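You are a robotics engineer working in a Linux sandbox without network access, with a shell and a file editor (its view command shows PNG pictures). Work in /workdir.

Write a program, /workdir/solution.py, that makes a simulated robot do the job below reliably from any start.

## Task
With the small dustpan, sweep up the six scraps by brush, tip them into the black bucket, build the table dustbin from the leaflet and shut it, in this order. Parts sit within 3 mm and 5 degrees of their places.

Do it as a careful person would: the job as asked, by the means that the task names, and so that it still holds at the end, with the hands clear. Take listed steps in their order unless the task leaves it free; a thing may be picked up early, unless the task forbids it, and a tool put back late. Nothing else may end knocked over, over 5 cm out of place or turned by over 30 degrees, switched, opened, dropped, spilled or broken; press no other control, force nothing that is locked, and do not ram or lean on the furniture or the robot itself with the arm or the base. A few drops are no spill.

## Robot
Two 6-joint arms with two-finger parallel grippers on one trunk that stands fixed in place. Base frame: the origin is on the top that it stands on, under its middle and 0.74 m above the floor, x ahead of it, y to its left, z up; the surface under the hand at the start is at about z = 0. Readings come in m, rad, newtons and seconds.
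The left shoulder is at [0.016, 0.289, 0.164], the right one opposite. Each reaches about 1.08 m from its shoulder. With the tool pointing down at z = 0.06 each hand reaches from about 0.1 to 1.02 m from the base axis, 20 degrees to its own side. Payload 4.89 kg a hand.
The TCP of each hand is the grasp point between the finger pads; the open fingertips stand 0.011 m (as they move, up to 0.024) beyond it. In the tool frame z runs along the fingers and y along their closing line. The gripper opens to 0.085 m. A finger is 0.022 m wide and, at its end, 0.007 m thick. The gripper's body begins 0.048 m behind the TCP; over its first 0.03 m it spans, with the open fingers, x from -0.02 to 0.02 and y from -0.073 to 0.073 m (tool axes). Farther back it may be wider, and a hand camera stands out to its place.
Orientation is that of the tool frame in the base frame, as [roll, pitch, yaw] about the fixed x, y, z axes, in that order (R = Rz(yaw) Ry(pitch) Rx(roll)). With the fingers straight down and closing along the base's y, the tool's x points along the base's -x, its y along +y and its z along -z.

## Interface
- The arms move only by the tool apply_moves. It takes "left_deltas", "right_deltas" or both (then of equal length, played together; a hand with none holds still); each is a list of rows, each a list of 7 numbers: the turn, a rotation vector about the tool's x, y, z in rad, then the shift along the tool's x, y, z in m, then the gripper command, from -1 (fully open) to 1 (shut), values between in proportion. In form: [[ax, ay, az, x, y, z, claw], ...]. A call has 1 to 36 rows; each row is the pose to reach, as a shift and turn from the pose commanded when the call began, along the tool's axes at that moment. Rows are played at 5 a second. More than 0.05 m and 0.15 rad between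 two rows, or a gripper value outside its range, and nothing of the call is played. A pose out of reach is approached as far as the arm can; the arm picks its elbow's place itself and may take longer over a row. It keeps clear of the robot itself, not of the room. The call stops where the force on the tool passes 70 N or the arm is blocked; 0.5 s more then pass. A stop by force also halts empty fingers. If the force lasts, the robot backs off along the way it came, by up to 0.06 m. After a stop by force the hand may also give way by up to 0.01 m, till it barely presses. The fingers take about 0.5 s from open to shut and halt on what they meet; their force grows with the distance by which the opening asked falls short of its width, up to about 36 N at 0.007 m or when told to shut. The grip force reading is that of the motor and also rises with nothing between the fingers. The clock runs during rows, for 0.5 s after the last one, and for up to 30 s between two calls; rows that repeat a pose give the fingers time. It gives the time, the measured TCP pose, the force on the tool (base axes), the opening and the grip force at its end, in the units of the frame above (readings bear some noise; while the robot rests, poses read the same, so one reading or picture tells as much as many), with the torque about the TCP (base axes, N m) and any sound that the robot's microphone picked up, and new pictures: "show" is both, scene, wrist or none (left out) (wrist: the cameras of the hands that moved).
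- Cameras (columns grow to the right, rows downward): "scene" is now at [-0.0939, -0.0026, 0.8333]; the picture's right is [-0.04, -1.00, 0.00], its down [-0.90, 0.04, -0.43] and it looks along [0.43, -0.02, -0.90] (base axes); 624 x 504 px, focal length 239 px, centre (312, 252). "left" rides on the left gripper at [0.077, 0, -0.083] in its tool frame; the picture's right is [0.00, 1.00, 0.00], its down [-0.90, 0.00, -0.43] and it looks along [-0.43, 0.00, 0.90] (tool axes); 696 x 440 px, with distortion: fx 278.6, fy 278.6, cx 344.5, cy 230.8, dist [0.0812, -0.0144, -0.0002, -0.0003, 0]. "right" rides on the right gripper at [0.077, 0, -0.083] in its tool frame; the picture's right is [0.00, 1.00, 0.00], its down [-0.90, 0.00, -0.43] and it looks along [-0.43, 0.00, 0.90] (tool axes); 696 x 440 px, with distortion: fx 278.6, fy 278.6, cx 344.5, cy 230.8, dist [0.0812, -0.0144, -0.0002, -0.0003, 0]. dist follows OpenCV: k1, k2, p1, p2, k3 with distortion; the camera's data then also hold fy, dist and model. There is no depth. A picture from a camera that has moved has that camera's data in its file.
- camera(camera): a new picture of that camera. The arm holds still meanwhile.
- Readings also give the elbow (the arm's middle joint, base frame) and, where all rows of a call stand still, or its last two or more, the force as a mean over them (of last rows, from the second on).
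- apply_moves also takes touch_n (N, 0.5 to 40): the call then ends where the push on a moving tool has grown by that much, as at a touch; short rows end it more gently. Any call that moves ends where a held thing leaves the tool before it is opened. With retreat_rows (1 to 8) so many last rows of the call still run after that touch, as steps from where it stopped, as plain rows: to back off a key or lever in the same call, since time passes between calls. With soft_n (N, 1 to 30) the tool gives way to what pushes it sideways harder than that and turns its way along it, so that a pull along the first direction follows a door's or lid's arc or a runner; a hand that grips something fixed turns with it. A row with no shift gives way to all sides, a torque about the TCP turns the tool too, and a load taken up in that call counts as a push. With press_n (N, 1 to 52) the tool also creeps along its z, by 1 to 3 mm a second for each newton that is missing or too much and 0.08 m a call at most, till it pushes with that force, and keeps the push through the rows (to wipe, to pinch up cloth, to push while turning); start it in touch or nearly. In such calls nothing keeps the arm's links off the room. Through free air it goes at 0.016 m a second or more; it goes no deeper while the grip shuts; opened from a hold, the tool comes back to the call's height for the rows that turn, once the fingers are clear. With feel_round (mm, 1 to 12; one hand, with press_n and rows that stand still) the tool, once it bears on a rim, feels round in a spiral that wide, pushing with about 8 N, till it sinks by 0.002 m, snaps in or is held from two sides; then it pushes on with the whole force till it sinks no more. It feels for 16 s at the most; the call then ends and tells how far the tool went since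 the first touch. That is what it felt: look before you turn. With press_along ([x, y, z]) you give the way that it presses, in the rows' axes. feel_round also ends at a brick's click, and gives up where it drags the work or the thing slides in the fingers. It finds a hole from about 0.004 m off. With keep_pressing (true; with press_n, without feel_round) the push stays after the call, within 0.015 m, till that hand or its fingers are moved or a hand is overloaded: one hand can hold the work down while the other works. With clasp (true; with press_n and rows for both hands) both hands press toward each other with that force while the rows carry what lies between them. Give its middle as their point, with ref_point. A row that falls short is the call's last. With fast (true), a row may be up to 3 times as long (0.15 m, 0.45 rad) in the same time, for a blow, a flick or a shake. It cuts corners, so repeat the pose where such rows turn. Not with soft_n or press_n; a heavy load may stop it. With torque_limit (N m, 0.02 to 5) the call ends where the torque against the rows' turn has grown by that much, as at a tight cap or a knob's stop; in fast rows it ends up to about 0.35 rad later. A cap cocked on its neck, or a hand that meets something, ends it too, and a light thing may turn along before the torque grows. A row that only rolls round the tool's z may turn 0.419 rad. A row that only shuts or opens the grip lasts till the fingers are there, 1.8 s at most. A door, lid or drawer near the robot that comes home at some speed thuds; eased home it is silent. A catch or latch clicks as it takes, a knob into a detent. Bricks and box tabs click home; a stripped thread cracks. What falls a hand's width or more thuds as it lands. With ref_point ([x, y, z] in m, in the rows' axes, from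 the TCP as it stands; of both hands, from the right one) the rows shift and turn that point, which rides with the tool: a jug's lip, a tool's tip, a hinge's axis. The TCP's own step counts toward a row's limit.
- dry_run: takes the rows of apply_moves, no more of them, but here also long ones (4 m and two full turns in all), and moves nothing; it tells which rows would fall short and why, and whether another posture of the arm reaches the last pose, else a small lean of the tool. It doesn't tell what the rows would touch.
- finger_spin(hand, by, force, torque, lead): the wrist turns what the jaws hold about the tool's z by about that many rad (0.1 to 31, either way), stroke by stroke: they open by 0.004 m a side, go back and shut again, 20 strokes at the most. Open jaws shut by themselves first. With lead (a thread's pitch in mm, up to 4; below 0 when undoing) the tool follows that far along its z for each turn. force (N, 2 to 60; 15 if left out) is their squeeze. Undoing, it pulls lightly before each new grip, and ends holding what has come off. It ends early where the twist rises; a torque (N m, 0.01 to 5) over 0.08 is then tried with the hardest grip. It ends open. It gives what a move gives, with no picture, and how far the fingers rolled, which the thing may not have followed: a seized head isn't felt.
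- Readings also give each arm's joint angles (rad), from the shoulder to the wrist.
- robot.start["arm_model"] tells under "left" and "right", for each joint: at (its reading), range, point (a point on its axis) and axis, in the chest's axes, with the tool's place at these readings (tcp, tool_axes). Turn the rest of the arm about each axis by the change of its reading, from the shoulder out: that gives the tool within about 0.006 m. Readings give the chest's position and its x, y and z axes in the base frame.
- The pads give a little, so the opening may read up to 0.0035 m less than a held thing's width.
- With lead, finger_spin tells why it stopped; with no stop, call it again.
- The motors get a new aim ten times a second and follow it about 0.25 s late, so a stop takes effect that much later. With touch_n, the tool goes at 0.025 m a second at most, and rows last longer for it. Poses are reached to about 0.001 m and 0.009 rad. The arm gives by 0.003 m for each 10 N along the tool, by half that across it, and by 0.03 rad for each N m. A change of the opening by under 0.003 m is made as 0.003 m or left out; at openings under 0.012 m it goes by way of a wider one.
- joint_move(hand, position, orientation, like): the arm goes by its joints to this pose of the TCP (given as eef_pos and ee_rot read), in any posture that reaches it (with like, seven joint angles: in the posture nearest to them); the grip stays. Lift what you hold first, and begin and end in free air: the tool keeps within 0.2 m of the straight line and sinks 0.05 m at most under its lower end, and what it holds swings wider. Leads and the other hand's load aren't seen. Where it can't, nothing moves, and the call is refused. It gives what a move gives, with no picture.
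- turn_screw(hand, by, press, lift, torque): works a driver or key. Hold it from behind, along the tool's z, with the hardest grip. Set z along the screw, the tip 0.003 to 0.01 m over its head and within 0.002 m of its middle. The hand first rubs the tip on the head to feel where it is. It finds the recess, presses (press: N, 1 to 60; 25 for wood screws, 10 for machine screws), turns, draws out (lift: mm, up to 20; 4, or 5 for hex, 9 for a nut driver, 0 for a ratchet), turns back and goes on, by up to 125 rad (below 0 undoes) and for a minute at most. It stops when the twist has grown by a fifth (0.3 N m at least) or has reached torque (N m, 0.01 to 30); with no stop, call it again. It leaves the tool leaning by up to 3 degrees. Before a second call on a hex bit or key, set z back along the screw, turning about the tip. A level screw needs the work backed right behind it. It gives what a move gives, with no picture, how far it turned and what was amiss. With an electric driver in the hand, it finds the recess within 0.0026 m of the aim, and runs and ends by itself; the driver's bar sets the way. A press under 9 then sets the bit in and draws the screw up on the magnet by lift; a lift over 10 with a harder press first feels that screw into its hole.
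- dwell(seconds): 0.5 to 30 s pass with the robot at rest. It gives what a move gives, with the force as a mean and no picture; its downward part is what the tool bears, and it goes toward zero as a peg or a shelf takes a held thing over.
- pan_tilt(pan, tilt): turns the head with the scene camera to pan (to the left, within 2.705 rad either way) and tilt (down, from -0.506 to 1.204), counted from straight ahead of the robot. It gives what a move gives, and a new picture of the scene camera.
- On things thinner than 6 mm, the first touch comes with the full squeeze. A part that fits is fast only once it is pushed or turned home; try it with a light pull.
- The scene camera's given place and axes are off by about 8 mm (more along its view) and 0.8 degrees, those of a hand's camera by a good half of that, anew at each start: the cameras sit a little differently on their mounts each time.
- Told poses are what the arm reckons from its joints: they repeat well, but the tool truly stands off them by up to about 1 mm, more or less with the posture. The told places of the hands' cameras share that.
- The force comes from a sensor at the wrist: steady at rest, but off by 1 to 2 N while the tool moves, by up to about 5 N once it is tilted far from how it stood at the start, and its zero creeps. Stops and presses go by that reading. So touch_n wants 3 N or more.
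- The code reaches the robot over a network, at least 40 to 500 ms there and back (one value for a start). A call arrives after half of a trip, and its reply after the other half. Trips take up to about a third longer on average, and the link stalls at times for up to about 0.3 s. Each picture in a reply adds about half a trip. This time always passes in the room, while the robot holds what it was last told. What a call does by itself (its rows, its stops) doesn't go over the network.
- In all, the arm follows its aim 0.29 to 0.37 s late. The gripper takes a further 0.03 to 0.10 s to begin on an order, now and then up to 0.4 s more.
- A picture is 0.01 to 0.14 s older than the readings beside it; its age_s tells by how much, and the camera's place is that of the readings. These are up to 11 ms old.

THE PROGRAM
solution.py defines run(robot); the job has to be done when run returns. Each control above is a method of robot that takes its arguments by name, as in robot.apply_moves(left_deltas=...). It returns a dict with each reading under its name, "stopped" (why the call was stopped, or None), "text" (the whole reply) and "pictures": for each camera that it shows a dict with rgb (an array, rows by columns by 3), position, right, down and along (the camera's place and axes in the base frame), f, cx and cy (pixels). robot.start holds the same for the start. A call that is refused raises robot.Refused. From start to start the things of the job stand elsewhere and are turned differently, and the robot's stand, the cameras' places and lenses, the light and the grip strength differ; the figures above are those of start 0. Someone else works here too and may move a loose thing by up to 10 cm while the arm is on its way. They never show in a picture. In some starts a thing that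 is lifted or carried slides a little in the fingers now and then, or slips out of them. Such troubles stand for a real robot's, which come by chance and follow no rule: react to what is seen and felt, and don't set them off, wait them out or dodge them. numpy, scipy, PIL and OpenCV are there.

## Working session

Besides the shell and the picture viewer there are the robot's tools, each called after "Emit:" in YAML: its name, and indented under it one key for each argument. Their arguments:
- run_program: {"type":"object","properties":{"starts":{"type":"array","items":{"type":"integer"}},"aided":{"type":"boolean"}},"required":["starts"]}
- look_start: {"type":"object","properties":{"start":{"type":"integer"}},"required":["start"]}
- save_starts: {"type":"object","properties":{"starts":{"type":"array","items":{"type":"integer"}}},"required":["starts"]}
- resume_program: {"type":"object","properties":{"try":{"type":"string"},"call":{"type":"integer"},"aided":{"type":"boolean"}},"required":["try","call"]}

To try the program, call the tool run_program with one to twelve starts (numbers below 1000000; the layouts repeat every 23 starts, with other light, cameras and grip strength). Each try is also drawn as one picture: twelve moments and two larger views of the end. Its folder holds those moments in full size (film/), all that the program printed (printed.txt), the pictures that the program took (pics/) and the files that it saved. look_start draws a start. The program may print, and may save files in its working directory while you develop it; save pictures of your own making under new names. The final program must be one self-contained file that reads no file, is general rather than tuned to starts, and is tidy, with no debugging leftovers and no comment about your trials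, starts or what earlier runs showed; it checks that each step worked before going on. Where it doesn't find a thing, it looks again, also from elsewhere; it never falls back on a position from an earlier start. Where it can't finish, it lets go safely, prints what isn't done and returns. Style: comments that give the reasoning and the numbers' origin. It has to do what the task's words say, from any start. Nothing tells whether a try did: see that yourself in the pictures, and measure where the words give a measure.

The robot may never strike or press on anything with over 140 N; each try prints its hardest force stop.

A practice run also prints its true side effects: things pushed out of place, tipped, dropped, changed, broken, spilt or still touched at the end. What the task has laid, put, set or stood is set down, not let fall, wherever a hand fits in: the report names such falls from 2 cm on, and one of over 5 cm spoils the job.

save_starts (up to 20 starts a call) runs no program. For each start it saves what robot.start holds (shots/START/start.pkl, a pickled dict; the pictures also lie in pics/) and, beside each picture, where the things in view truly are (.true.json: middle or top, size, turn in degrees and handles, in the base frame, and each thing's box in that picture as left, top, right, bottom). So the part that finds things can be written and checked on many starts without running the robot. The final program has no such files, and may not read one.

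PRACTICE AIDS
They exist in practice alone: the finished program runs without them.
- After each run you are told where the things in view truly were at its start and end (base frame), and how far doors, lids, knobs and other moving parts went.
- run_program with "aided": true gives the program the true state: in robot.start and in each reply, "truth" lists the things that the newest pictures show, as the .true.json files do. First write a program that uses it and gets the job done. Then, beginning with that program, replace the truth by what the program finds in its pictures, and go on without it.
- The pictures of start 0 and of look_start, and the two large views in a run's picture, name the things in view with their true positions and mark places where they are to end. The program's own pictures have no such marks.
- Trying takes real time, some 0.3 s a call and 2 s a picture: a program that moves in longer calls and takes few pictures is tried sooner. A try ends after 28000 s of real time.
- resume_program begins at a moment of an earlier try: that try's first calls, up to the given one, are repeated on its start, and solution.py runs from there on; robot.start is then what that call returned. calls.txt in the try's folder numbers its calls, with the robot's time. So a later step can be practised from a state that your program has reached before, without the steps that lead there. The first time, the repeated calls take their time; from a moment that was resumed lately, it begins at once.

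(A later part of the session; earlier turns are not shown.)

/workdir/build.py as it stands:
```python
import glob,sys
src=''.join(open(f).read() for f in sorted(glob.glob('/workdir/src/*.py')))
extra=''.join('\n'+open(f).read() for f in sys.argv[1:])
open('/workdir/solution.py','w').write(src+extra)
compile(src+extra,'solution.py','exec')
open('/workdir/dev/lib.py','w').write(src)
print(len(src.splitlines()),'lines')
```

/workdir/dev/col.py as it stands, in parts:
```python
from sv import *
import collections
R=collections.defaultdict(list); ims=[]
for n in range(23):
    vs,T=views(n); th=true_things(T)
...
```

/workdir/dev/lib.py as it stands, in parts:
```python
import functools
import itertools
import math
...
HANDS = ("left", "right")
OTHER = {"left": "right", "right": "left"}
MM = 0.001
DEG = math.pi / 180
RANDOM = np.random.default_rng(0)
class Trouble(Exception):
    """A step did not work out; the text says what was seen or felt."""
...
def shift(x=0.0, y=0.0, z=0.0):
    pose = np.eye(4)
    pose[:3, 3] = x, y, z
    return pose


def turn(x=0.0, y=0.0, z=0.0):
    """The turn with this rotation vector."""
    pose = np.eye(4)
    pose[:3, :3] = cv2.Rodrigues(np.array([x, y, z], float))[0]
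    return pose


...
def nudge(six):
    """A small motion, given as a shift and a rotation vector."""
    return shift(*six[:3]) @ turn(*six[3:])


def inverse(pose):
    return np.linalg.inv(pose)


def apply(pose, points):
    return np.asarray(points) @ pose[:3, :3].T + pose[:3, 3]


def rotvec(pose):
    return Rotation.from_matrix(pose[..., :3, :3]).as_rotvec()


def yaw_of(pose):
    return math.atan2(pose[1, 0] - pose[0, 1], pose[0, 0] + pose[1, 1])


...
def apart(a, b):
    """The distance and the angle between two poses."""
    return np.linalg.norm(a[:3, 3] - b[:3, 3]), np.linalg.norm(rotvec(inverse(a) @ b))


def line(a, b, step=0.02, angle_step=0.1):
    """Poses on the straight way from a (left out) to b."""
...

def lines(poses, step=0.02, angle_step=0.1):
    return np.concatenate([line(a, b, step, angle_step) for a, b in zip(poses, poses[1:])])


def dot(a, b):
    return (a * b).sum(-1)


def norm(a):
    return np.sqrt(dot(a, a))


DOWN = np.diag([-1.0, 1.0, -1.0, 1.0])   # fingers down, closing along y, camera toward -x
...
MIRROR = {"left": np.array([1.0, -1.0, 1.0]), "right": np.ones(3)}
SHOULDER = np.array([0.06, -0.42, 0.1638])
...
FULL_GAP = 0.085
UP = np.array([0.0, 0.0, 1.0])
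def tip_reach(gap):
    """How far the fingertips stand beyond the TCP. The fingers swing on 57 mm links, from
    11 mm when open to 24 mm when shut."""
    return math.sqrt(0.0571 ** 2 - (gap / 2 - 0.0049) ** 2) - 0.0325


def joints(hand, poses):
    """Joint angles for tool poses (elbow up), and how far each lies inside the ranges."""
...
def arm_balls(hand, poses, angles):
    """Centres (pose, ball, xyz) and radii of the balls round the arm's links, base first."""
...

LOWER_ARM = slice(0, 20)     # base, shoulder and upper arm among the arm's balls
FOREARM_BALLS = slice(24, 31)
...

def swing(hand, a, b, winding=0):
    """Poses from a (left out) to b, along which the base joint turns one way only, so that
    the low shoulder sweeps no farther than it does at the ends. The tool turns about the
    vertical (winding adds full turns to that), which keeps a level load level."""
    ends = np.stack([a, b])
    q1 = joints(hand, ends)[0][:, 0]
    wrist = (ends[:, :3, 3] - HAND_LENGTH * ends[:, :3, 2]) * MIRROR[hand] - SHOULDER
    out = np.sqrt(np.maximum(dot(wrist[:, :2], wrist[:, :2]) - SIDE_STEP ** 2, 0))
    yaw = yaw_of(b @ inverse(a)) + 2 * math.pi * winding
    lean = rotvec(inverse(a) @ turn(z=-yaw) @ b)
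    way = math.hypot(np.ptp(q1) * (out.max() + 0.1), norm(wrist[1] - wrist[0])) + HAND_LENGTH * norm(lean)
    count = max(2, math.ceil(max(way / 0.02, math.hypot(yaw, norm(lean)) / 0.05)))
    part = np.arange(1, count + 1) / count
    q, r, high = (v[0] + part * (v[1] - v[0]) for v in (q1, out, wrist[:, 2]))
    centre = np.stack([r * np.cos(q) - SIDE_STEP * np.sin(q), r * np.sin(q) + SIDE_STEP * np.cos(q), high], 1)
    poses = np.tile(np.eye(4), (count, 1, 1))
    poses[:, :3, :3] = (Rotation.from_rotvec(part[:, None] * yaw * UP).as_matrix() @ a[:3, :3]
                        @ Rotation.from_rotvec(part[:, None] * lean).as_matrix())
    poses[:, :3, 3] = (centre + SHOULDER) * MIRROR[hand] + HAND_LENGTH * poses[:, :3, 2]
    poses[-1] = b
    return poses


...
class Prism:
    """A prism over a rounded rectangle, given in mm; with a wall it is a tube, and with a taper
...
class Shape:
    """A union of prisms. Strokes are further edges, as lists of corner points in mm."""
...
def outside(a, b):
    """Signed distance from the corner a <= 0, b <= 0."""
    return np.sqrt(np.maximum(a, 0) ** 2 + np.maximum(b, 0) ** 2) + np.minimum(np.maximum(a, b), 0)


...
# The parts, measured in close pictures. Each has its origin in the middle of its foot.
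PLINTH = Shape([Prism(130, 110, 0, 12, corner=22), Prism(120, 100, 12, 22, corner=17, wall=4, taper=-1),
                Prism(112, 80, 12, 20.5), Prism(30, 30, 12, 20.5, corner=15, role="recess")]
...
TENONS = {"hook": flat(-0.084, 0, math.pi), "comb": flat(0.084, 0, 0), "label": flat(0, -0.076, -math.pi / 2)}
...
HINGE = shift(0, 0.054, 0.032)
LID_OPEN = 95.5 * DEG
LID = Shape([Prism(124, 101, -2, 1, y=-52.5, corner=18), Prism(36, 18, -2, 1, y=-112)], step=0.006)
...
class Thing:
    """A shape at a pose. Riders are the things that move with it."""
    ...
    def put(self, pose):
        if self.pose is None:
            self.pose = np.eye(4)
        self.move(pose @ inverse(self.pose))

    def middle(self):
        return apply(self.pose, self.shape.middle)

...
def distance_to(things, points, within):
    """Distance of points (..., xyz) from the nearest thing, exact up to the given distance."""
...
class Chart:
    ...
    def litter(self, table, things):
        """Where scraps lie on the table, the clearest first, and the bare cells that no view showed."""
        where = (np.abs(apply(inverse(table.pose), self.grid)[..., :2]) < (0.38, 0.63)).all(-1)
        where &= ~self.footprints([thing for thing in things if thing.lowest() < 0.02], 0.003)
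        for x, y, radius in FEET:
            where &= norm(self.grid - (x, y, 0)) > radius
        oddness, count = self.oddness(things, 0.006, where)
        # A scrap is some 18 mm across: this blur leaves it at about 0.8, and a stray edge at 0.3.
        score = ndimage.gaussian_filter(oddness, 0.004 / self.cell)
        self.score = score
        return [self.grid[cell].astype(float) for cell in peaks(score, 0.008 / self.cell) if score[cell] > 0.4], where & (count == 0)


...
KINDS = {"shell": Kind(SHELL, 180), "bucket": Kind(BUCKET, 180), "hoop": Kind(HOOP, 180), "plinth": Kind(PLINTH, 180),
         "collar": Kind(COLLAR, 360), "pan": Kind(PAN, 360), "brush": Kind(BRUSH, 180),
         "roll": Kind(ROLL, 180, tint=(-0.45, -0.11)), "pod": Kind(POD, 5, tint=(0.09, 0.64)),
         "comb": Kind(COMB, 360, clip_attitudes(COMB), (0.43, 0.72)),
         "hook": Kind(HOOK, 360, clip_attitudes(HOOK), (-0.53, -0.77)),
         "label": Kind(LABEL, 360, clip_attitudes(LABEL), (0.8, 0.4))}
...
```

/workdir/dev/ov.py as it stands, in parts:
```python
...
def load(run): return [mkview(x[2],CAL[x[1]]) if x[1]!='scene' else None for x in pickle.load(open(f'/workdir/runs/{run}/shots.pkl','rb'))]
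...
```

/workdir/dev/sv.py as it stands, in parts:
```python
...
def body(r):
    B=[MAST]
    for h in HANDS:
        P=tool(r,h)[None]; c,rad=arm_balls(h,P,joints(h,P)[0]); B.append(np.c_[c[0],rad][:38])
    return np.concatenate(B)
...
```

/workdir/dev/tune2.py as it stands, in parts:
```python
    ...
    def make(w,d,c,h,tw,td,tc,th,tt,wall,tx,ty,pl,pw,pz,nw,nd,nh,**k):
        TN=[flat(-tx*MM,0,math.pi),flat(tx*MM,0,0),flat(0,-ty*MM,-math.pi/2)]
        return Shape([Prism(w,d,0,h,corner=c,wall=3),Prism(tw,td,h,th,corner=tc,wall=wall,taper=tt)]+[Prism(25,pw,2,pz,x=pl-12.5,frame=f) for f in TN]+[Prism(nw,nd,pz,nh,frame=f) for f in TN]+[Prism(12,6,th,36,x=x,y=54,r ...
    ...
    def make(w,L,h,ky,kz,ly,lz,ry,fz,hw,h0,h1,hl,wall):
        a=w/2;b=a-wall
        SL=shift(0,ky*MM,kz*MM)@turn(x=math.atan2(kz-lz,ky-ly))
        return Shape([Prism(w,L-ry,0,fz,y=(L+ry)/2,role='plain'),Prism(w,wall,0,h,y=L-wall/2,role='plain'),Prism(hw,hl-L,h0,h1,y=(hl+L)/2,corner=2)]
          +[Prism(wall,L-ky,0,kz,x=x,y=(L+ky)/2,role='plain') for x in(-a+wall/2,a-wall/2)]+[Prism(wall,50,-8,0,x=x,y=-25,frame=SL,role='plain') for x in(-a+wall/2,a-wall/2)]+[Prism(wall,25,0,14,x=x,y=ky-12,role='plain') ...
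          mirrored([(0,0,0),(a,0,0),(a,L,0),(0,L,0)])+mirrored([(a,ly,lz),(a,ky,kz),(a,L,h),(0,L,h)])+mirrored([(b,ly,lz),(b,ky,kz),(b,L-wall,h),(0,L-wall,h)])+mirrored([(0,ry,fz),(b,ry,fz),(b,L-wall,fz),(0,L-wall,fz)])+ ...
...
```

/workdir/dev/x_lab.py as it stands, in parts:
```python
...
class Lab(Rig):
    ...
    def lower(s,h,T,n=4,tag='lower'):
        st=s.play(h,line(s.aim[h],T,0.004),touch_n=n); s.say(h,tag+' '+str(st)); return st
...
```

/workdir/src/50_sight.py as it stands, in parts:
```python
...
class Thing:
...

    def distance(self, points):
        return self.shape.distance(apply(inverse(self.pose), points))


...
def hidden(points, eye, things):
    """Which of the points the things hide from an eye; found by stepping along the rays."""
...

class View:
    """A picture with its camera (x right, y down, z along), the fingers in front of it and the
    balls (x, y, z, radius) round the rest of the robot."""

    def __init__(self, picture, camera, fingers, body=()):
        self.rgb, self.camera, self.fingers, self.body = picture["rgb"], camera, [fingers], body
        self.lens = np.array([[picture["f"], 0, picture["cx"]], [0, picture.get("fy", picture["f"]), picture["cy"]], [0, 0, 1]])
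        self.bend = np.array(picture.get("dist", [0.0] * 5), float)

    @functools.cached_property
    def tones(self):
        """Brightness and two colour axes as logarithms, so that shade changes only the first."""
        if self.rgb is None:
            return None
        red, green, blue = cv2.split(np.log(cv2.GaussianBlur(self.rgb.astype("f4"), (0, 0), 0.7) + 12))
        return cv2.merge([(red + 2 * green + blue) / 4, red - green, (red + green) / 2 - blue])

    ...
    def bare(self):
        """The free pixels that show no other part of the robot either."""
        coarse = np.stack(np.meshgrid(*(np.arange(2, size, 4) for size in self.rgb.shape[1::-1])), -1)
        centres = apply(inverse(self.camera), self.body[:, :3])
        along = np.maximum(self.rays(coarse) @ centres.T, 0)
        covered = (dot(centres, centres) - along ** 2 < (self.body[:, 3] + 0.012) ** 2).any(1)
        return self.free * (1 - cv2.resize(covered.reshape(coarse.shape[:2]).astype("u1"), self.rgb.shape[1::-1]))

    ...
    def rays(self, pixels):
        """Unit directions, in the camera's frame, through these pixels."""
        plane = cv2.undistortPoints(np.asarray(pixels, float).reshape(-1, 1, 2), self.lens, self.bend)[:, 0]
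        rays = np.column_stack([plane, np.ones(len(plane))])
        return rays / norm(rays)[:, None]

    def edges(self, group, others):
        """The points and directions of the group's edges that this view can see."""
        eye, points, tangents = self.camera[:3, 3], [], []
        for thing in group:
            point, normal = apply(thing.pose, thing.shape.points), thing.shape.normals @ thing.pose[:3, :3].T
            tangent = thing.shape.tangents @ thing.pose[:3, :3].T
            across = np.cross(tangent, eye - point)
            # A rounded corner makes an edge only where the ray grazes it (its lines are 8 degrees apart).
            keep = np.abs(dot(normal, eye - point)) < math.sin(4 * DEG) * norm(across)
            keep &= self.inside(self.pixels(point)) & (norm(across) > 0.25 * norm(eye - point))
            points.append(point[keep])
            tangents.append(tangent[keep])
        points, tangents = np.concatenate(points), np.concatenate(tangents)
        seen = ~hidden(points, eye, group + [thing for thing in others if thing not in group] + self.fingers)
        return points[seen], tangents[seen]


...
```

```bash
cd /workdir && python3 - <<'E'
import re
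s=open('src/10_geometry.py').read()
s=s.replace("import functools\n","import collections\nimport functools\n")
s=s.replace('''def lines(poses''','''def raised(pose, height):
    """The pose, lifted to this height if it is lower."""
    return shift(z=max(height - pose[2, 3], 0)) @ pose


def lines(poses''')
open('src/10_geometry.py','w').write(s)

s=open('src/20_body.py').read()
s=s.replace("return math.sqrt(0.0571 ** 2","return np.sqrt(0.0571 ** 2")
a=s.index('LOWER_ARM = slice'); b=s.index('def swing')
s=s[:a]+'''def finger_balls(side):
    """Rows as in HAND for one finger: its pad, 22 mm wide and 7 mm thick, and the links behind
    the pad, which bulge outward."""
    pad = [(x, 0.0035, 1, -back, 1, 0.0038) for back in (0.0035, 0.009, 0.015) for x in (-0.008, -0.003, 0.003, 0.008)]
    links = [(0.0055, 0.006, 1, -0.024, 1, 0.006), (0.0055, 0.007, 1, -0.034, 1, 0.007), (0.010, 0.009, 1, -0.046, 1, 0.009),
             (0.007, 0.023, 1, -0.052, 1, 0.009), (0.007, 0.043, 0.4, -0.062, 0.5, 0.012), (0.007, 0.054, 0, -0.102, 1.5, 0.014)]
    return np.concatenate([pad, links, np.array(links) * (-1, 1, 1, 1, 1, 1)]) * (1, side, side, 1, 1, 1)


# Balls round the gripper's body, its camera and its fingers, in the tool frame. A row holds x,
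# y and its growth with half the gap, z and its growth with the fingertips' reach, and the radius.
HAND = np.concatenate([[(0, 0, 0, -0.098, 0, 0.036), (0, 0.026, 0, -0.088, 0, 0.024), (0, -0.026, 0, -0.088, 0, 0.024),
                        (0.077, 0, 0, -0.095, 0, 0.026), (0.05, 0, 0, -0.112, 0, 0.022)], finger_balls(-1), finger_balls(1)])
NO_LOAD = np.zeros((0, 3))


def hand_balls(gaps):
    """The centres (gap, ball, xyz) of the hand's balls in the tool frame."""
    gaps = np.reshape(gaps, (-1, 1))
    return np.stack([HAND[:, 0] + 0 * gaps, HAND[:, 1] + HAND[:, 2] * gaps / 2, HAND[:, 3] + HAND[:, 4] * tip_reach(gaps)], -1)


def carried(poses, points):
    """Where points of the tool frame are (pose, point, xyz) at these poses."""
    return points @ poses[:, :3, :3].transpose(0, 2, 1) + poses[:, None, :3, 3]


def figure(hand, poses, gaps, load=NO_LOAD):
    """An arm with its hand and the points of its load, as balls (pose, ball, x y z radius)."""
    arm, radii = arm_balls(hand, poses, joints(hand, poses)[0])
    centres = np.concatenate([arm, carried(poses, hand_balls(gaps)), carried(poses, load)], 1)
    radii = np.concatenate([radii, HAND[:, 5], np.zeros(len(load))])
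    return np.dstack([centres, np.broadcast_to(radii, centres.shape[:2])]).astype("f4")


# The parts of a figure.
COLUMN, LOWER_ARM, FOREARM_BALLS, WRIST_BALLS = slice(0, 4), slice(0, 20), slice(24, 31), slice(38, 47)
ARM_BALLS, HAND_BALLS, LOAD_BALLS = slice(4, 47), slice(47, 47 + len(HAND)), slice(47 + len(HAND), None)
# The camera mast: its foot at the origin, and the pole 0.1 m behind that.
MAST = np.array([(0, 0, 0.01, 0.052), (0, 0, 0.05, 0.05), (-0.05, 0, 0.07, 0.035)]
                + [(-0.1, 0, z, 0.028) for z in np.arange(0.08, 0.85, 0.04)], "f4")


def ball_gaps(a, b):
    """For each pose the least gap between two sets of balls; either may be the same for all poses."""
    p, q = a[..., :3], b[..., :3]
    square = dot(p, p)[..., :, None] + dot(q, q)[..., None, :] - 2 * p @ np.swapaxes(q, -1, -2)
    return (np.sqrt(np.maximum(square, 0)) - a[..., :, None, 3] - b[..., None, :, 3]).min((-1, -2), initial=1.0)


'''+s[b:]
open('src/20_body.py','w').write(s)

s=open('src/41_parts.py').read()
a=s.index('PLINTH = '); b=s.index('LYING =')
s=s[:a]+'''POCKET = 38.25      # from the plinth's middle to that of a roll's pocket, in mm
PLINTH = Shape([Prism(130, 110, 0, 12, corner=22), Prism(120, 100, 12, 22, corner=17, wall=4, taper=-1),
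                Prism(112, 80, 12, 20.5, role="recess"), Prism(30, 30, 12, 20.5, corner=15, role="recess"),
                Prism(49, 80, 12, 20.5, role="plain")]
               + [prism for side in (-1, 1) for prism in (
                   Prism(27.5, 62, 12, 20.5, x=side * POCKET, role="recess"),
                   Prism(112, 9, 12, 20.5, y=side * 35.5, role="plain"), Prism(4, 80, 12, 20.5, x=side * 54, role="plain"))])
'''+s[b:]
open('src/41_parts.py','w').write(s)

s=open('src/54_search.py').read()
s=s.replace("        self.score = score\n","")
open('src/54_search.py','w').write(s)
E
cat > src/30_rig.py <<'E'
# ---------------------------------------------------------------------------------------
# Driving the robot.
# ---------------------------------------------------------------------------------------

class Rig:
    """Moves the hands to poses in the base frame. Rows count from the pose commanded last,
    which is not told; the measured pose stands in for it, so that errors do not add up."""

    def __init__(self, robot):
        self.robot, self.reading = robot, robot.start
        self.claw = {hand: -1.0 for hand in HANDS}
        self.load = {hand: None for hand in HANDS}      # the thing that a hand holds
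        self.hold = {hand: None for hand in HANDS}      # its pose in the tool frame
        self.heard = ""

    def pose(self, hand):
        pose = shift(*self.reading[hand + "_eef_pos"])
        pose[:3, :3] = Rotation.from_euler("xyz", self.reading[hand + "_ee_rot"]).as_matrix()
        return pose

    def gap(self, hand):
        return min(max(self.reading[hand + "_finger_gap"], 0.0), FULL_GAP)

    def send(self, steps, **options):
        """One call, with the steps that each hand is to make. Returns why it stopped, or None."""
        for hand, poses in steps.items():
            rows = np.column_stack([rotvec(poses), poses[:, :3, 3], np.full(len(poses), self.claw[hand])])
            options[hand + "_deltas"] = rows.tolist()
        try:
            self.reading = self.robot.apply_moves(**options)
        except self.robot.Refused as refusal:
            raise Trouble(f"a move was refused: {refusal}") from refusal
        self.heard += " " + (self.reading.get("heard") or "")
        for hand, thing in self.load.items():
            if thing:
                thing.put(self.pose(hand) @ self.hold[hand])
        return self.reading["stopped"]

    def play(self, hand, poses, **options):
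        """Plays one row a pose. Returns whether that ended at a touch which was felt for."""
        start = self.pose(hand)
        for first in range(0, len(poses), 36):
            rows = np.array(poses[first:first + 36])
            stopped = self.send({hand: inverse(start) @ rows}, **options)
            if stopped and "as much as was asked" in stopped:
                return True
            if stopped:
                raise Trouble(f"the {hand} hand {stopped}")
            # Poses are reached to 0.009 rad, which skews the far end of a long call by some mm.
            distance, angle = apart(self.pose(hand), rows[-1])
            if distance > 0.012 or angle > 0.05:
                raise Trouble(f"the {hand} hand fell {distance:.3f} m and {angle:.2f} rad short")
            start = rows[-1]
        return False

    def follow(self, hand, path, pace=1.0):
        """Runs along a path at this share of the top speed (a row may be 0.05 m and 0.15 rad),
        with a soft start and stop. The last pose is repeated, since the arm lags by 0.37 s."""
        path = np.concatenate([self.pose(hand)[None], path])
        steps = inverse(path[:-1]) @ path[1:]
        cost = np.maximum(norm(steps[:, :3, 3]) / 0.047, norm(rotvec(steps)) / 0.14) / pace
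        clock = np.concatenate([[0], np.cumsum(cost + 1e-9)])
        count = math.ceil(clock[-1]) + (2 if clock[-1] > 1.5 else 0)
        speed = np.minimum(1, np.minimum(np.arange(1, count + 1), np.arange(count, 0, -1)) / 2.5)
        rows = []
        for at in np.cumsum(speed) / speed.sum() * clock[-1]:
            i = min(np.searchsorted(clock, at, side="right") - 1, len(steps) - 1)
            part = (at - clock[i]) / (clock[i + 1] - clock[i])
            rows.append(path[i] @ nudge(part * np.concatenate([steps[i, :3, 3], rotvec(steps[i])])))
        self.play(hand, rows + rows[-1:])

    def glide(self, hand, goal, pace=0.4):
        self.follow(hand, line(self.pose(hand), goal), pace)

    def feel(self, hand, goal, step=0.004, force=4.0):
        """Goes straight toward a pose and tells whether it touched something on the way. A stop
        comes 0.25 s late, so the last 5 mm, where a touch is likeliest, go in rows of 1 mm."""
        start = self.pose(hand)
        way = goal[:3, 3] - start[:3, 3]
        near = shift(*-way * min(0.005 / (norm(way) + 1e-9), 1)) @ goal
        return self.play(hand, np.concatenate([line(start, near, step), line(near, goal, MM)]), touch_n=force)

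    def grip(self, hand, gap):
        """Asks for this opening, 0 being the hardest grip, and returns the one reached."""
        claw = float(np.clip(1 - 2 * gap / FULL_GAP, -1, 1))
        if claw != self.claw[hand]:
            self.claw[hand] = claw
            self.send({hand: np.tile(np.eye(4), (3, 1, 1))})
        return self.gap(hand)


E
cat > src/44_grasps.py <<'E'
# ---------------------------------------------------------------------------------------
# Grasps.
# ---------------------------------------------------------------------------------------

# The tool's pose in the thing's frame, the width between the pads, the opening with which the
# hand comes, and a cost: 0 for a grasp as good as can be, about 1 for a poor one.
Grasp = collections.namedtuple("Grasp", "pose width opening cost")
LEANS = np.array([0, -15, 15, -30, 30, -45, 45]) * DEG


def pinches(place, heading, width, depths, leans=LEANS, cost=0.0, slant=0.0):
    """Grasps from above at a place (mm), closing along the y of a frame turned by the heading.
    The fingertips go beyond the place by one of the depths (mm, the best first), and the hand
    leans about its closing line. Slant is the lean of the pinched wall itself."""
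    frame = shift(*np.array(place) * MM) @ turn(z=heading) @ turn(x=slant) @ DOWN
    return [Grasp(frame @ turn(y=lean) @ turn(z=flip) @ shift(z=depth * MM - tip_reach(width * MM)), width * MM,
                  (width + 2 * play) * MM, cost + 0.15 * rank + 0.8 * lean ** 2 + 0.3 * (play < 5))
            for rank, depth in enumerate(depths) for lean in leans for flip in (0, math.pi) for play in (6, 3.5)]


def wall_pinches(wide, deep, top, width, depths, offsets=(0,), **more):
    """Pinches of each wall of a tube, whose walls' middles lie wide and deep apart. The thing's
    weight twists a pinch that is off the middle of a wall."""
    return [grasp for quarter in range(4) for offset in offsets
            for grasp in pinches(apply(turn(z=quarter * math.pi / 2), (offset, (deep, wide)[quarter % 2] / 2, top)),
                                 quarter * math.pi / 2, width, depths, cost=abs(offset) / 150 + 0.1 * (quarter % 2), **more)]


def all_round(middle, width, frame=np.eye(4), cost=0.0, depths=(7, 2, -3), offsets=(0, -4, 4)):
    """Pinches across the y of a frame, from every side: for small things, which may lie anyhow."""
    return [grasp._replace(pose=shift(*np.array(middle) * MM) @ frame @ turn(y=angle) @ grasp.pose)
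            for angle in np.arange(0, 360, 15) * DEG for offset in offsets
            for grasp in pinches((offset, 0, 0), 0, width, depths, leans=(0,), cost=cost + abs(offset) / 30)]


def fitting(grasps, *things):
    """The grasps in which the hand, open or shut, presses into the things with nothing but its pads' faces."""
    poses = np.array([grasp.pose for grasp in grasps])
    fine = np.ones(len(grasps), bool)
    for gaps, spare in (([grasp.opening for grasp in grasps], 1.5 * MM), ([grasp.width for grasp in grasps], -0.8 * MM)):
        for back in (0, 0.012, 0.03) if spare > 0 else (0,):
            room = distance_to(things, carried(poses @ shift(z=-back), hand_balls(gaps)), 0.05) - HAND[:, 5]
            fine &= room.min(1) > spare
    return list(itertools.compress(grasps, fine))


@functools.cache
def grasps_of(name):
    """The widths are those that the fingers read on the parts."""
    across_x, across_z = turn(z=math.pi / 2), turn(x=math.pi / 2)
    thing = Thing(name, KINDS[name].shape, np.eye(4))
    if name == "collar":      # by a wall and the ledge above it, beside the tenons
        return fitting(wall_pinches(123, 103, 30, 15, (20, 15), (0, -24, 24, -30, 30)), thing, open_lid())
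    if name in TENONS:
        thickness = 16.6 if name == "label" else 14
        return fitting(all_round((0, 0, 11), 30) + all_round((thickness / 2 - 7, 0, 11), thickness, across_x, 0.2)
                       + all_round((0, 0, 11), 22, across_z, 0.2), thing)
    return fitting({
        # Between its pockets the plinth has a block, which is over its middle.
        "plinth": lambda: pinches((0, 0, 20.5), math.pi / 2, 49, (6.5, 4.5), LEANS[:5]),
        # In its pocket a roll stands out by little more than half, so it is best held by its ends.
        "roll": lambda: (all_round((0, 0, 12.5), 60, depths=(1, -2), offsets=(0,))
                         + all_round((0, 0, 12.5), 25, across_z, 0.9, (5,), (0,))
                         + [grasp._replace(pose=shift(z=0.0125) @ turn(y=roll) @ grasp.pose) for roll in np.arange(0, 360, 15) * DEG
                            for grasp in pinches((0, 0, 0), math.pi / 2, 25, (5,), cost=0.5)]),
        "pod": lambda: [grasp for heading in np.arange(0, 180, 15) * DEG
                        for grasp in all_round((0, 0, 14), 28, turn(z=heading), depths=(2, -1), offsets=(0,))],
        # The shell's pinch takes in its flange; in the shell the bucket stands out by only 10 mm.
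        "shell": lambda: wall_pinches(130.5, 110.5, 138, 6.5, (25,)),
        "bucket": lambda: wall_pinches(115, 95, 114, 3, (18, 8, 6), slant=-math.atan2(5, 114)),
        "hoop": lambda: wall_pinches(124.3, 104.3, 12, 4.2, (6, 4), (0, -20, 20), leans=LEANS[:5]),
        "pan": lambda: [grasp for y in (120, 135) for grasp in pinches((0, y, 32), math.pi / 2, 17.5, (12,), cost=(y - 120) / 100)],
        "brush": lambda: pinches((0, 0, 42), 0, 33.5, (10, 6)),
    }[name](), thing)


def open_lid():
    return Thing("lid", LID, HINGE @ turn(x=-LID_OPEN))


E
mv src/44_grasps.py src/56_grasps.py; python3 build.py && python3 - <<'E'
import sys,time; sys.path.insert(0,'dev')
from lib import *
for k in KINDS:
    t=time.time(); g=grasps_of(k); print(k,len(g),round(time.time()-t,2),collections.Counter(round(x.width*1000,1) for x in g), round(min(x.cost for x in g),2) if g else None)
for g in sorted(grasps_of('collar'),key=lambda g:g.cost)[:40:4]: print(np.round(g.pose[:3,3]*1000),np.round(g.pose[:3,2],2),g.opening,round(g.cost,2))
E
```

```text
1073 lines
shell 112 0.01 Counter({6.5: 112}) 0.0
bucket 336 0.02 Counter({3.0: 336}) 0.0
hoop 480 0.02 Counter({4.2: 480}) 0.0
plinth 24 0.0 Counter({49.0: 24}) 0.0
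collar 434 0.14 Counter({15.0: 434}) 0.0
pan 44 0.0 Counter({17.5: 44}) 0.0
brush 56 0.01 Counter({33.5: 56}) 0.0
roll 960 0.07 Counter({25.0: 768, 60.0: 192}) 0.0
pod 2304 0.16 Counter({28.0: 2304}) 0.0
comb 1772 0.24 Counter({30.0: 864, 22.0: 864, 14.0: 44}) 0.0
hook 1518 0.21 Counter({30.0: 864, 22.0: 606, 14.0: 48}) 0.0
label 1894 0.2 Counter({16.6: 864, 22.0: 864, 30.0: 166}) 0.0
[ -0. -52.  35.] [ 0.  0. -1.] 0.027 0.0
[ 24. -52.  35.] [ 0.  0. -1.] 0.027 0.16
[ 30. -52.  35.] [ 0.  0. -1.] 0.027 0.2
[  2. -52.  39.] [-0.26  0.   -0.97] 0.027 0.2
[ 25. -52.  34.] [-0.26  0.   -0.97] 0.027 0.21
[-23. -52.  34.] [-0.26  0.   -0.97] 0.027 0.21
[ 31. -52.  34.] [-0.26  0.   -0.97] 0.027 0.25
[-29. -52.  34.] [-0.26  0.   -0.97] 0.027 0.25
[-62. -24.  35.] [ 0.  0. -1.] 0.027 0.26
[ -0. -52.  35.] [ 0.  0. -1.] 0.022 0.3
```

```bash
cd /workdir && python3 - <<'E'
s=open('src/56_grasps.py').read()
s=s.replace(" + 0.8 * lean ** 2","")
a=s.index('        "roll": lambda'); b=s.index('        # The shell\'s pinch')
s=s[:a]+'''        "roll": lambda: (all_round((0, 0, 12.5), 60, depths=(1, -2), offsets=(0,))
                         + all_round((0, 0, 12.5), 25, across_x, 0.5, depths=(5,), offsets=(0,))),
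        "pod": lambda: [grasp for heading in np.arange(0, 180, 20) * DEG
                        for grasp in all_round((0, 0, 14), 28, turn(z=heading), depths=(2,), offsets=(0,))],
'''+s[b:]
open('src/56_grasps.py','w').write(s)

s=open('src/50_sight.py').read()
s=s.replace('''    def distance(self, points):
        return self.shape.distance(apply(inverse(self.pose), points))
''','''    def twin(self, pose=None):
        """A copy without riders, which stays where it is put."""
        return Thing(self.name, self.shape, (self.pose if pose is None else pose).copy())

    def points(self):
        """Points about 10 mm apart all over the thing and its riders."""
        points = np.concatenate([apply(thing.pose, thing.shape.skin) for thing in self.group()])
        own = apply(inverse(self.pose), points)
        return points[np.unique(np.rint(own / 0.008), axis=0, return_index=True)[1]]

    def distance(self, points):
        return self.shape.distance(apply(inverse(self.pose), points))

    def room(self, points):
        """How far points lie, seen from above, from the box round the thing."""
        corners = apply(self.pose, self.shape.skin)[:, :2] @ turn(z=yaw_of(self.pose))[:2, :2]
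        middle, half = (corners.max(0) + corners.min(0)) / 2, np.ptp(corners, axis=0) / 2
        return outside(*np.moveaxis(np.abs(points[..., :2] @ turn(z=yaw_of(self.pose))[:2, :2] - middle) - half, -1, 0))
''')
s=s.replace('''        seen = ~hidden(points, eye, group + [thing for thing in others if thing not in group] + self.fingers)
''','''        seen = ~hidden(points, eye, group + [thing for thing in others if thing not in group] + self.fingers)
        seen &= ~shaded(points, eye, self.body)
''')
s=s.replace('''class View:
''','''def shaded(points, eye, balls):
    """Which of the points the balls (x, y, z, radius) hide from an eye."""
    length, centres = norm(points - eye)[:, None], balls[:, :3] - eye
    along = (points - eye) @ centres.T / length
    return ((dot(centres, centres) - along ** 2 < balls[:, 3] ** 2) & (along > 0) & (along < length)).any(1)


class View:
''')
s=s.replace("fingers, body=()):","fingers, body):")
s=s.replace('''        centres = apply(inverse(self.camera), self.body[:, :3])
        along = np.maximum(self.rays(coarse) @ centres.T, 0)
        covered = (dot(centres, centres) - along ** 2 < (self.body[:, 3] + 0.012) ** 2).any(1)
''','''        covered = shaded(apply(self.camera, self.rays(coarse)), self.camera[:3, 3], self.body + (0, 0, 0, 0.012))
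''')
s=s.replace('''        if self.rgb is None:
            return None
''','')
open('src/50_sight.py','w').write(s)
E
cat > src/60_mover.py <<'E'
# ---------------------------------------------------------------------------------------
# Finding the way.
# ---------------------------------------------------------------------------------------

# Room that is kept free. A hand at work moves slowly and has just looked; under way it lags
# and cuts corners. The robot itself refuses to bring a hand within 35 mm of its own links.
WORK, TRANSIT, ARM_ROOM, OWN_ROOM, ARMS_APART = 0.0012, 0.012, 0.008, 0.038, 0.035


def lean_of(poses):
    """How far a tool leans from straight down."""
    return np.arccos(np.clip(-poses[..., 2, 2], -1, 1))


class Mover(Rig):
    """Moves the arms clear of the things, of the robot and of each other."""

    def __init__(self, robot):
        super().__init__(robot)
        self.things = []

    def others(self, *things):
        """All things but these and their riders."""
        group = [member for thing in things if thing for member in thing.group()]
        return [thing for thing in self.things if thing not in group]

    def load_points(self, hand):
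        return apply(inverse(self.pose(hand)), self.load[hand].points()) if self.load[hand] else NO_LOAD

    def balls(self, hand, poses=None):
        """The figure of an arm with its present opening and load; by default, as it stands."""
        return figure(hand, self.pose(hand)[None] if poses is None else poses, self.gap(hand), self.load_points(hand))

    def slack(self, hand, poses, gaps, things, spare, load=NO_LOAD, other_arm=None):
        """By how much each tool pose (rows) keeps more than the room due, for each ball of the
        robot and each other limit (columns). The other arm counts by the balls given, or else
        by its fixed column."""
        balls = figure(hand, poses, gaps, load)
        arm, hands, loads = balls[:, ARM_BALLS], balls[:, HAND_BALLS], balls[:, LOAD_BALLS]
        if other_arm is None:
            other_arm = self.balls(OTHER[hand])[0, COLUMN]

        def room(some, within):
            return np.minimum(distance_to(things, some[..., :3], within), some[..., 2]) - some[..., 3]

        # The balls round the gripper's body and links are rougher than those of the pads.
        rough = np.minimum(HAND[:, 5] - HAND[:, 5].min(), 0.003)
        return np.column_stack([
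            room(arm, 0.085) - ARM_ROOM, room(hands, 0.06) - spare - rough, room(loads, 0.03) - spare,
            0.1 * joints(hand, poses)[1],
            ball_gaps(hands, balls[:, LOWER_ARM]) - OWN_ROOM, ball_gaps(hands, balls[:, FOREARM_BALLS]) - 0.015,
            ball_gaps(balls[:, WRIST_BALLS], balls[:, LOWER_ARM]) - 0.02, ball_gaps(loads, balls[:, :WRIST_BALLS.start]) - 0.015,
            ball_gaps(balls[:, ARM_BALLS.start:], MAST) - 0.015, ball_gaps(balls[:, ARM_BALLS.start:], other_arm) - ARMS_APART])

    def route(self, hand, start, goal, gap, things, load=NO_LOAD, other_arm=None):
        """Legs that lead from start to goal, or None. The hand rises no higher than it must, so
        that a thing which slips out does not fall far."""
        def check(poses):
            return self.slack(hand, poses, gap, things, TRANSIT, load, other_arm)

        ends = np.stack([start, goal])
        tight = check(ends)

        def free(poses):
            # Where an end is in a tight spot, the room is won back as the hand gets away from it.
            away = [0.1 * norm(poses[:, :2, 3] - end[:2, 3]) + 0.01 * norm(rotvec(inverse(end) @ poses)) for end in ends]
            due = np.minimum(np.minimum(tight[0] + away[0][:, None], tight[1] + away[1][:, None]), 0) - 0.0007
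            return (check(poses) >= due).all()

        def swung(a, b):
            for winding in (0, 1, -1):
                poses = swing(hand, a, b, winding)
                if joints(hand, poses)[1].min() > min(joints(hand, ends)[1].min(), 0) - 0.02 and free(poses[::4]) and free(poses):
                    return poses
            return None

        if apart(start, goal)[0] < 0.05 and apart(start, goal)[1] < 0.3 and free(line(start, goal, 0.008)):
            return [line(start, goal)]
        tops = [[end], [end]] = [[start], [goal]]
        for height in np.arange(min(start[2, 3], goal[2, 3]), 0.48, 0.03):
            for top in tops:
                if top[-1][2, 3] < height < top[-1][2, 3] + 0.031 and free(line(top[-1], raised(top[-1], height), 0.01)):
                    top.append(raised(top[-1], height))
            a, b = tops[0][-1], tops[1][-1]
            if height < max(a[2, 3], b[2, 3]) + 1e-6 and (across := swung(a, b)) is not None:
                return [leg for leg in (line(start, a), across, line(b, goal)) if len(leg) > 1 or leg is across] + [goal[None]] * (
                    len(line(b, goal)) == 1 and b is not goal)
        return self.detour(hand, tops, check, swung)

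    def detour(self, hand, tops, check, swung):
        """Legs by way of a third pose, drawn at random; tops are the poses above the start and
        the goal that can be reached straight up."""
        start, goal = tops[0][0], tops[1][0]
        vias = np.array([shift(*RANDOM.uniform((0.1, -0.65, 0.12), (0.65, 0.65, 0.5)) - end[:3, 3]) @ end for end in (start, goal) * 150])
        vias[:, :3, :3] = Rotation.from_rotvec(RANDOM.uniform(-2, 2, (len(vias), 1)) * UP).as_matrix() @ vias[:, :3, :3]
        vias = vias[joints(hand, vias)[1] > 0.1]
        vias = vias[check(vias).min(1) > 0]
        for via in vias[np.argsort(norm(vias[:, :3, 3] - start[:3, 3]) + norm(vias[:, :3, 3] - goal[:3, 3]))][:25]:
            a, b = ([pose for pose in top if pose[2, 3] <= via[2, 3] or pose is top[0]][-1] for top in tops)
            if (there := swung(a, via)) is not None and (back := swung(via, b)) is not None:
                return [line(start, a), there, back, line(b, goal)]
        return None

    def parkings(self, hand, busy):
        """Poses, the nearest first, in which this arm is clear of the things and of these balls."""
        here, side = self.pose(hand), MIRROR[hand]
        poses = [raised(here, height) for height in (0.25, 0.35)]
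        for bearing, reach, height in itertools.product(np.arange(-60, 70, 20) * DEG, (0.32, 0.45, 0.58), (0.25, 0.38)):
            place = (SHOULDER * (1, 1, 0) + (reach * math.cos(bearing), reach * math.sin(bearing), height)) * side
            if self.load[hand]:
                poses += [shift(*place) @ turn(z=yaw) @ shift(*-here[:3, 3]) @ here for yaw in (-1, 0, 1)]
            else:
                poses.append(shift(*place) @ turn(z=bearing * side[1] + math.pi) @ DOWN @ turn(z=math.pi))
        poses = np.array(poses)
        poses = poses[self.slack(hand, poses, self.gap(hand), self.others(self.load[hand]), TRANSIT, self.load_points(hand)).min(1) > 0]
        gaps = np.array([ball_gaps(balls, busy) for balls in self.balls(hand, poses)[:, ARM_BALLS.start:]])
        cost = norm(poses[:, :3, 3] - here[:3, 3]) - 3 * np.minimum(gaps, 0.15)
        return [poses[i] for i in np.argsort(cost) if gaps[i] > ARMS_APART]

    def in_the_way(self, hand, busy):
        return ball_gaps(self.balls(hand)[0, ARM_BALLS.start:], busy) < ARMS_APART

    def my_route(self, hand, goal, other_arm=None):
        return self.route(hand, self.pose(hand), goal, self.gap(hand), self.others(self.load[hand]), self.load_points(hand), other_arm)

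    def run_legs(self, hand, legs):
        for leg in legs:
            if max(apart(self.pose(hand), leg[-1])) > 0.002 or len(leg) > 1:
                self.follow(hand, leg, 0.6 if self.load[hand] else 1.0)

    def make_way(self, hand, busy):
        """Takes this arm out of the space of these balls. Returns whether that could be done."""
        if not self.in_the_way(hand, busy):
            return True
        for pose in self.parkings(hand, busy)[:6]:
            if legs := self.my_route(hand, pose, self.balls(OTHER[hand])[0]):
                self.run_legs(hand, legs)
                return True
        return False

    def travel(self, hand, goal, then=(), sight=np.zeros((0, 4)), other_stays=False):
        """Takes a hand to a pose. The other arm first makes way, also for the poses that this
        hand takes then and for the balls round a line of sight, unless it is to stay."""
        other = OTHER[hand]
        legs = None
        if not other_stays:
            work = np.concatenate([thinned(self.balls(hand, np.array([goal, *then]))), sight])
            legs = self.my_route(hand, goal)
            if legs and not self.make_way(other, np.concatenate([work, thinned(self.balls(hand, np.concatenate(legs)))])):
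                legs = None
            if not legs and not self.make_way(other, work):
                # The arms hem each other in, so this one withdraws first.
                self.withdraw(hand)
                if not self.make_way(other, work):
                    raise Trouble(f"the {other} arm cannot make way")
        legs = legs or self.my_route(hand, goal, self.balls(other)[0])
        if not legs:
            raise Trouble(f"the {hand} hand finds no way to {goal[:3, 3].round(2)}")
        self.run_legs(hand, legs)

    def withdraw(self, hand):
        """Takes a hand to its own side, out of the middle of the table."""
        middle = np.array([(x, 0.1 * MIRROR[hand][1], z, 0.2) for x in (0.1, 0.3, 0.5) for z in (0, 0.25, 0.5)], "f4")
        self.make_way(hand, middle)


def thinned(balls):
    """One list of the balls of several figures, with one ball left of all that nearly coincide."""
    balls = balls[:, ARM_BALLS.start:].reshape(-1, 4)
    balls = balls[np.argsort(-balls[:, 3], kind="stable")]
    return balls[np.unique(np.rint(balls[:, :3] / 0.02), axis=0, return_index=True)[1]] + np.float32((0, 0, 0, 0.008))


E
python3 - <<'E'
s=open('/workdir/src/60_mover.py').read()
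s=s.replace("tops = [[end], [end]] = [[start], [goal]]","tops = [[start], [goal]]")
s=s.replace('''                return [leg for leg in (line(start, a), across, line(b, goal)) if len(leg) > 1 or leg is across] + [goal[None]] * (
                    len(line(b, goal)) == 1 and b is not goal)
''','''                return [line(start, a), across, line(b, goal)]
''')
open('/workdir/src/60_mover.py','w').write(s)
E
```

```text
(no output)
```

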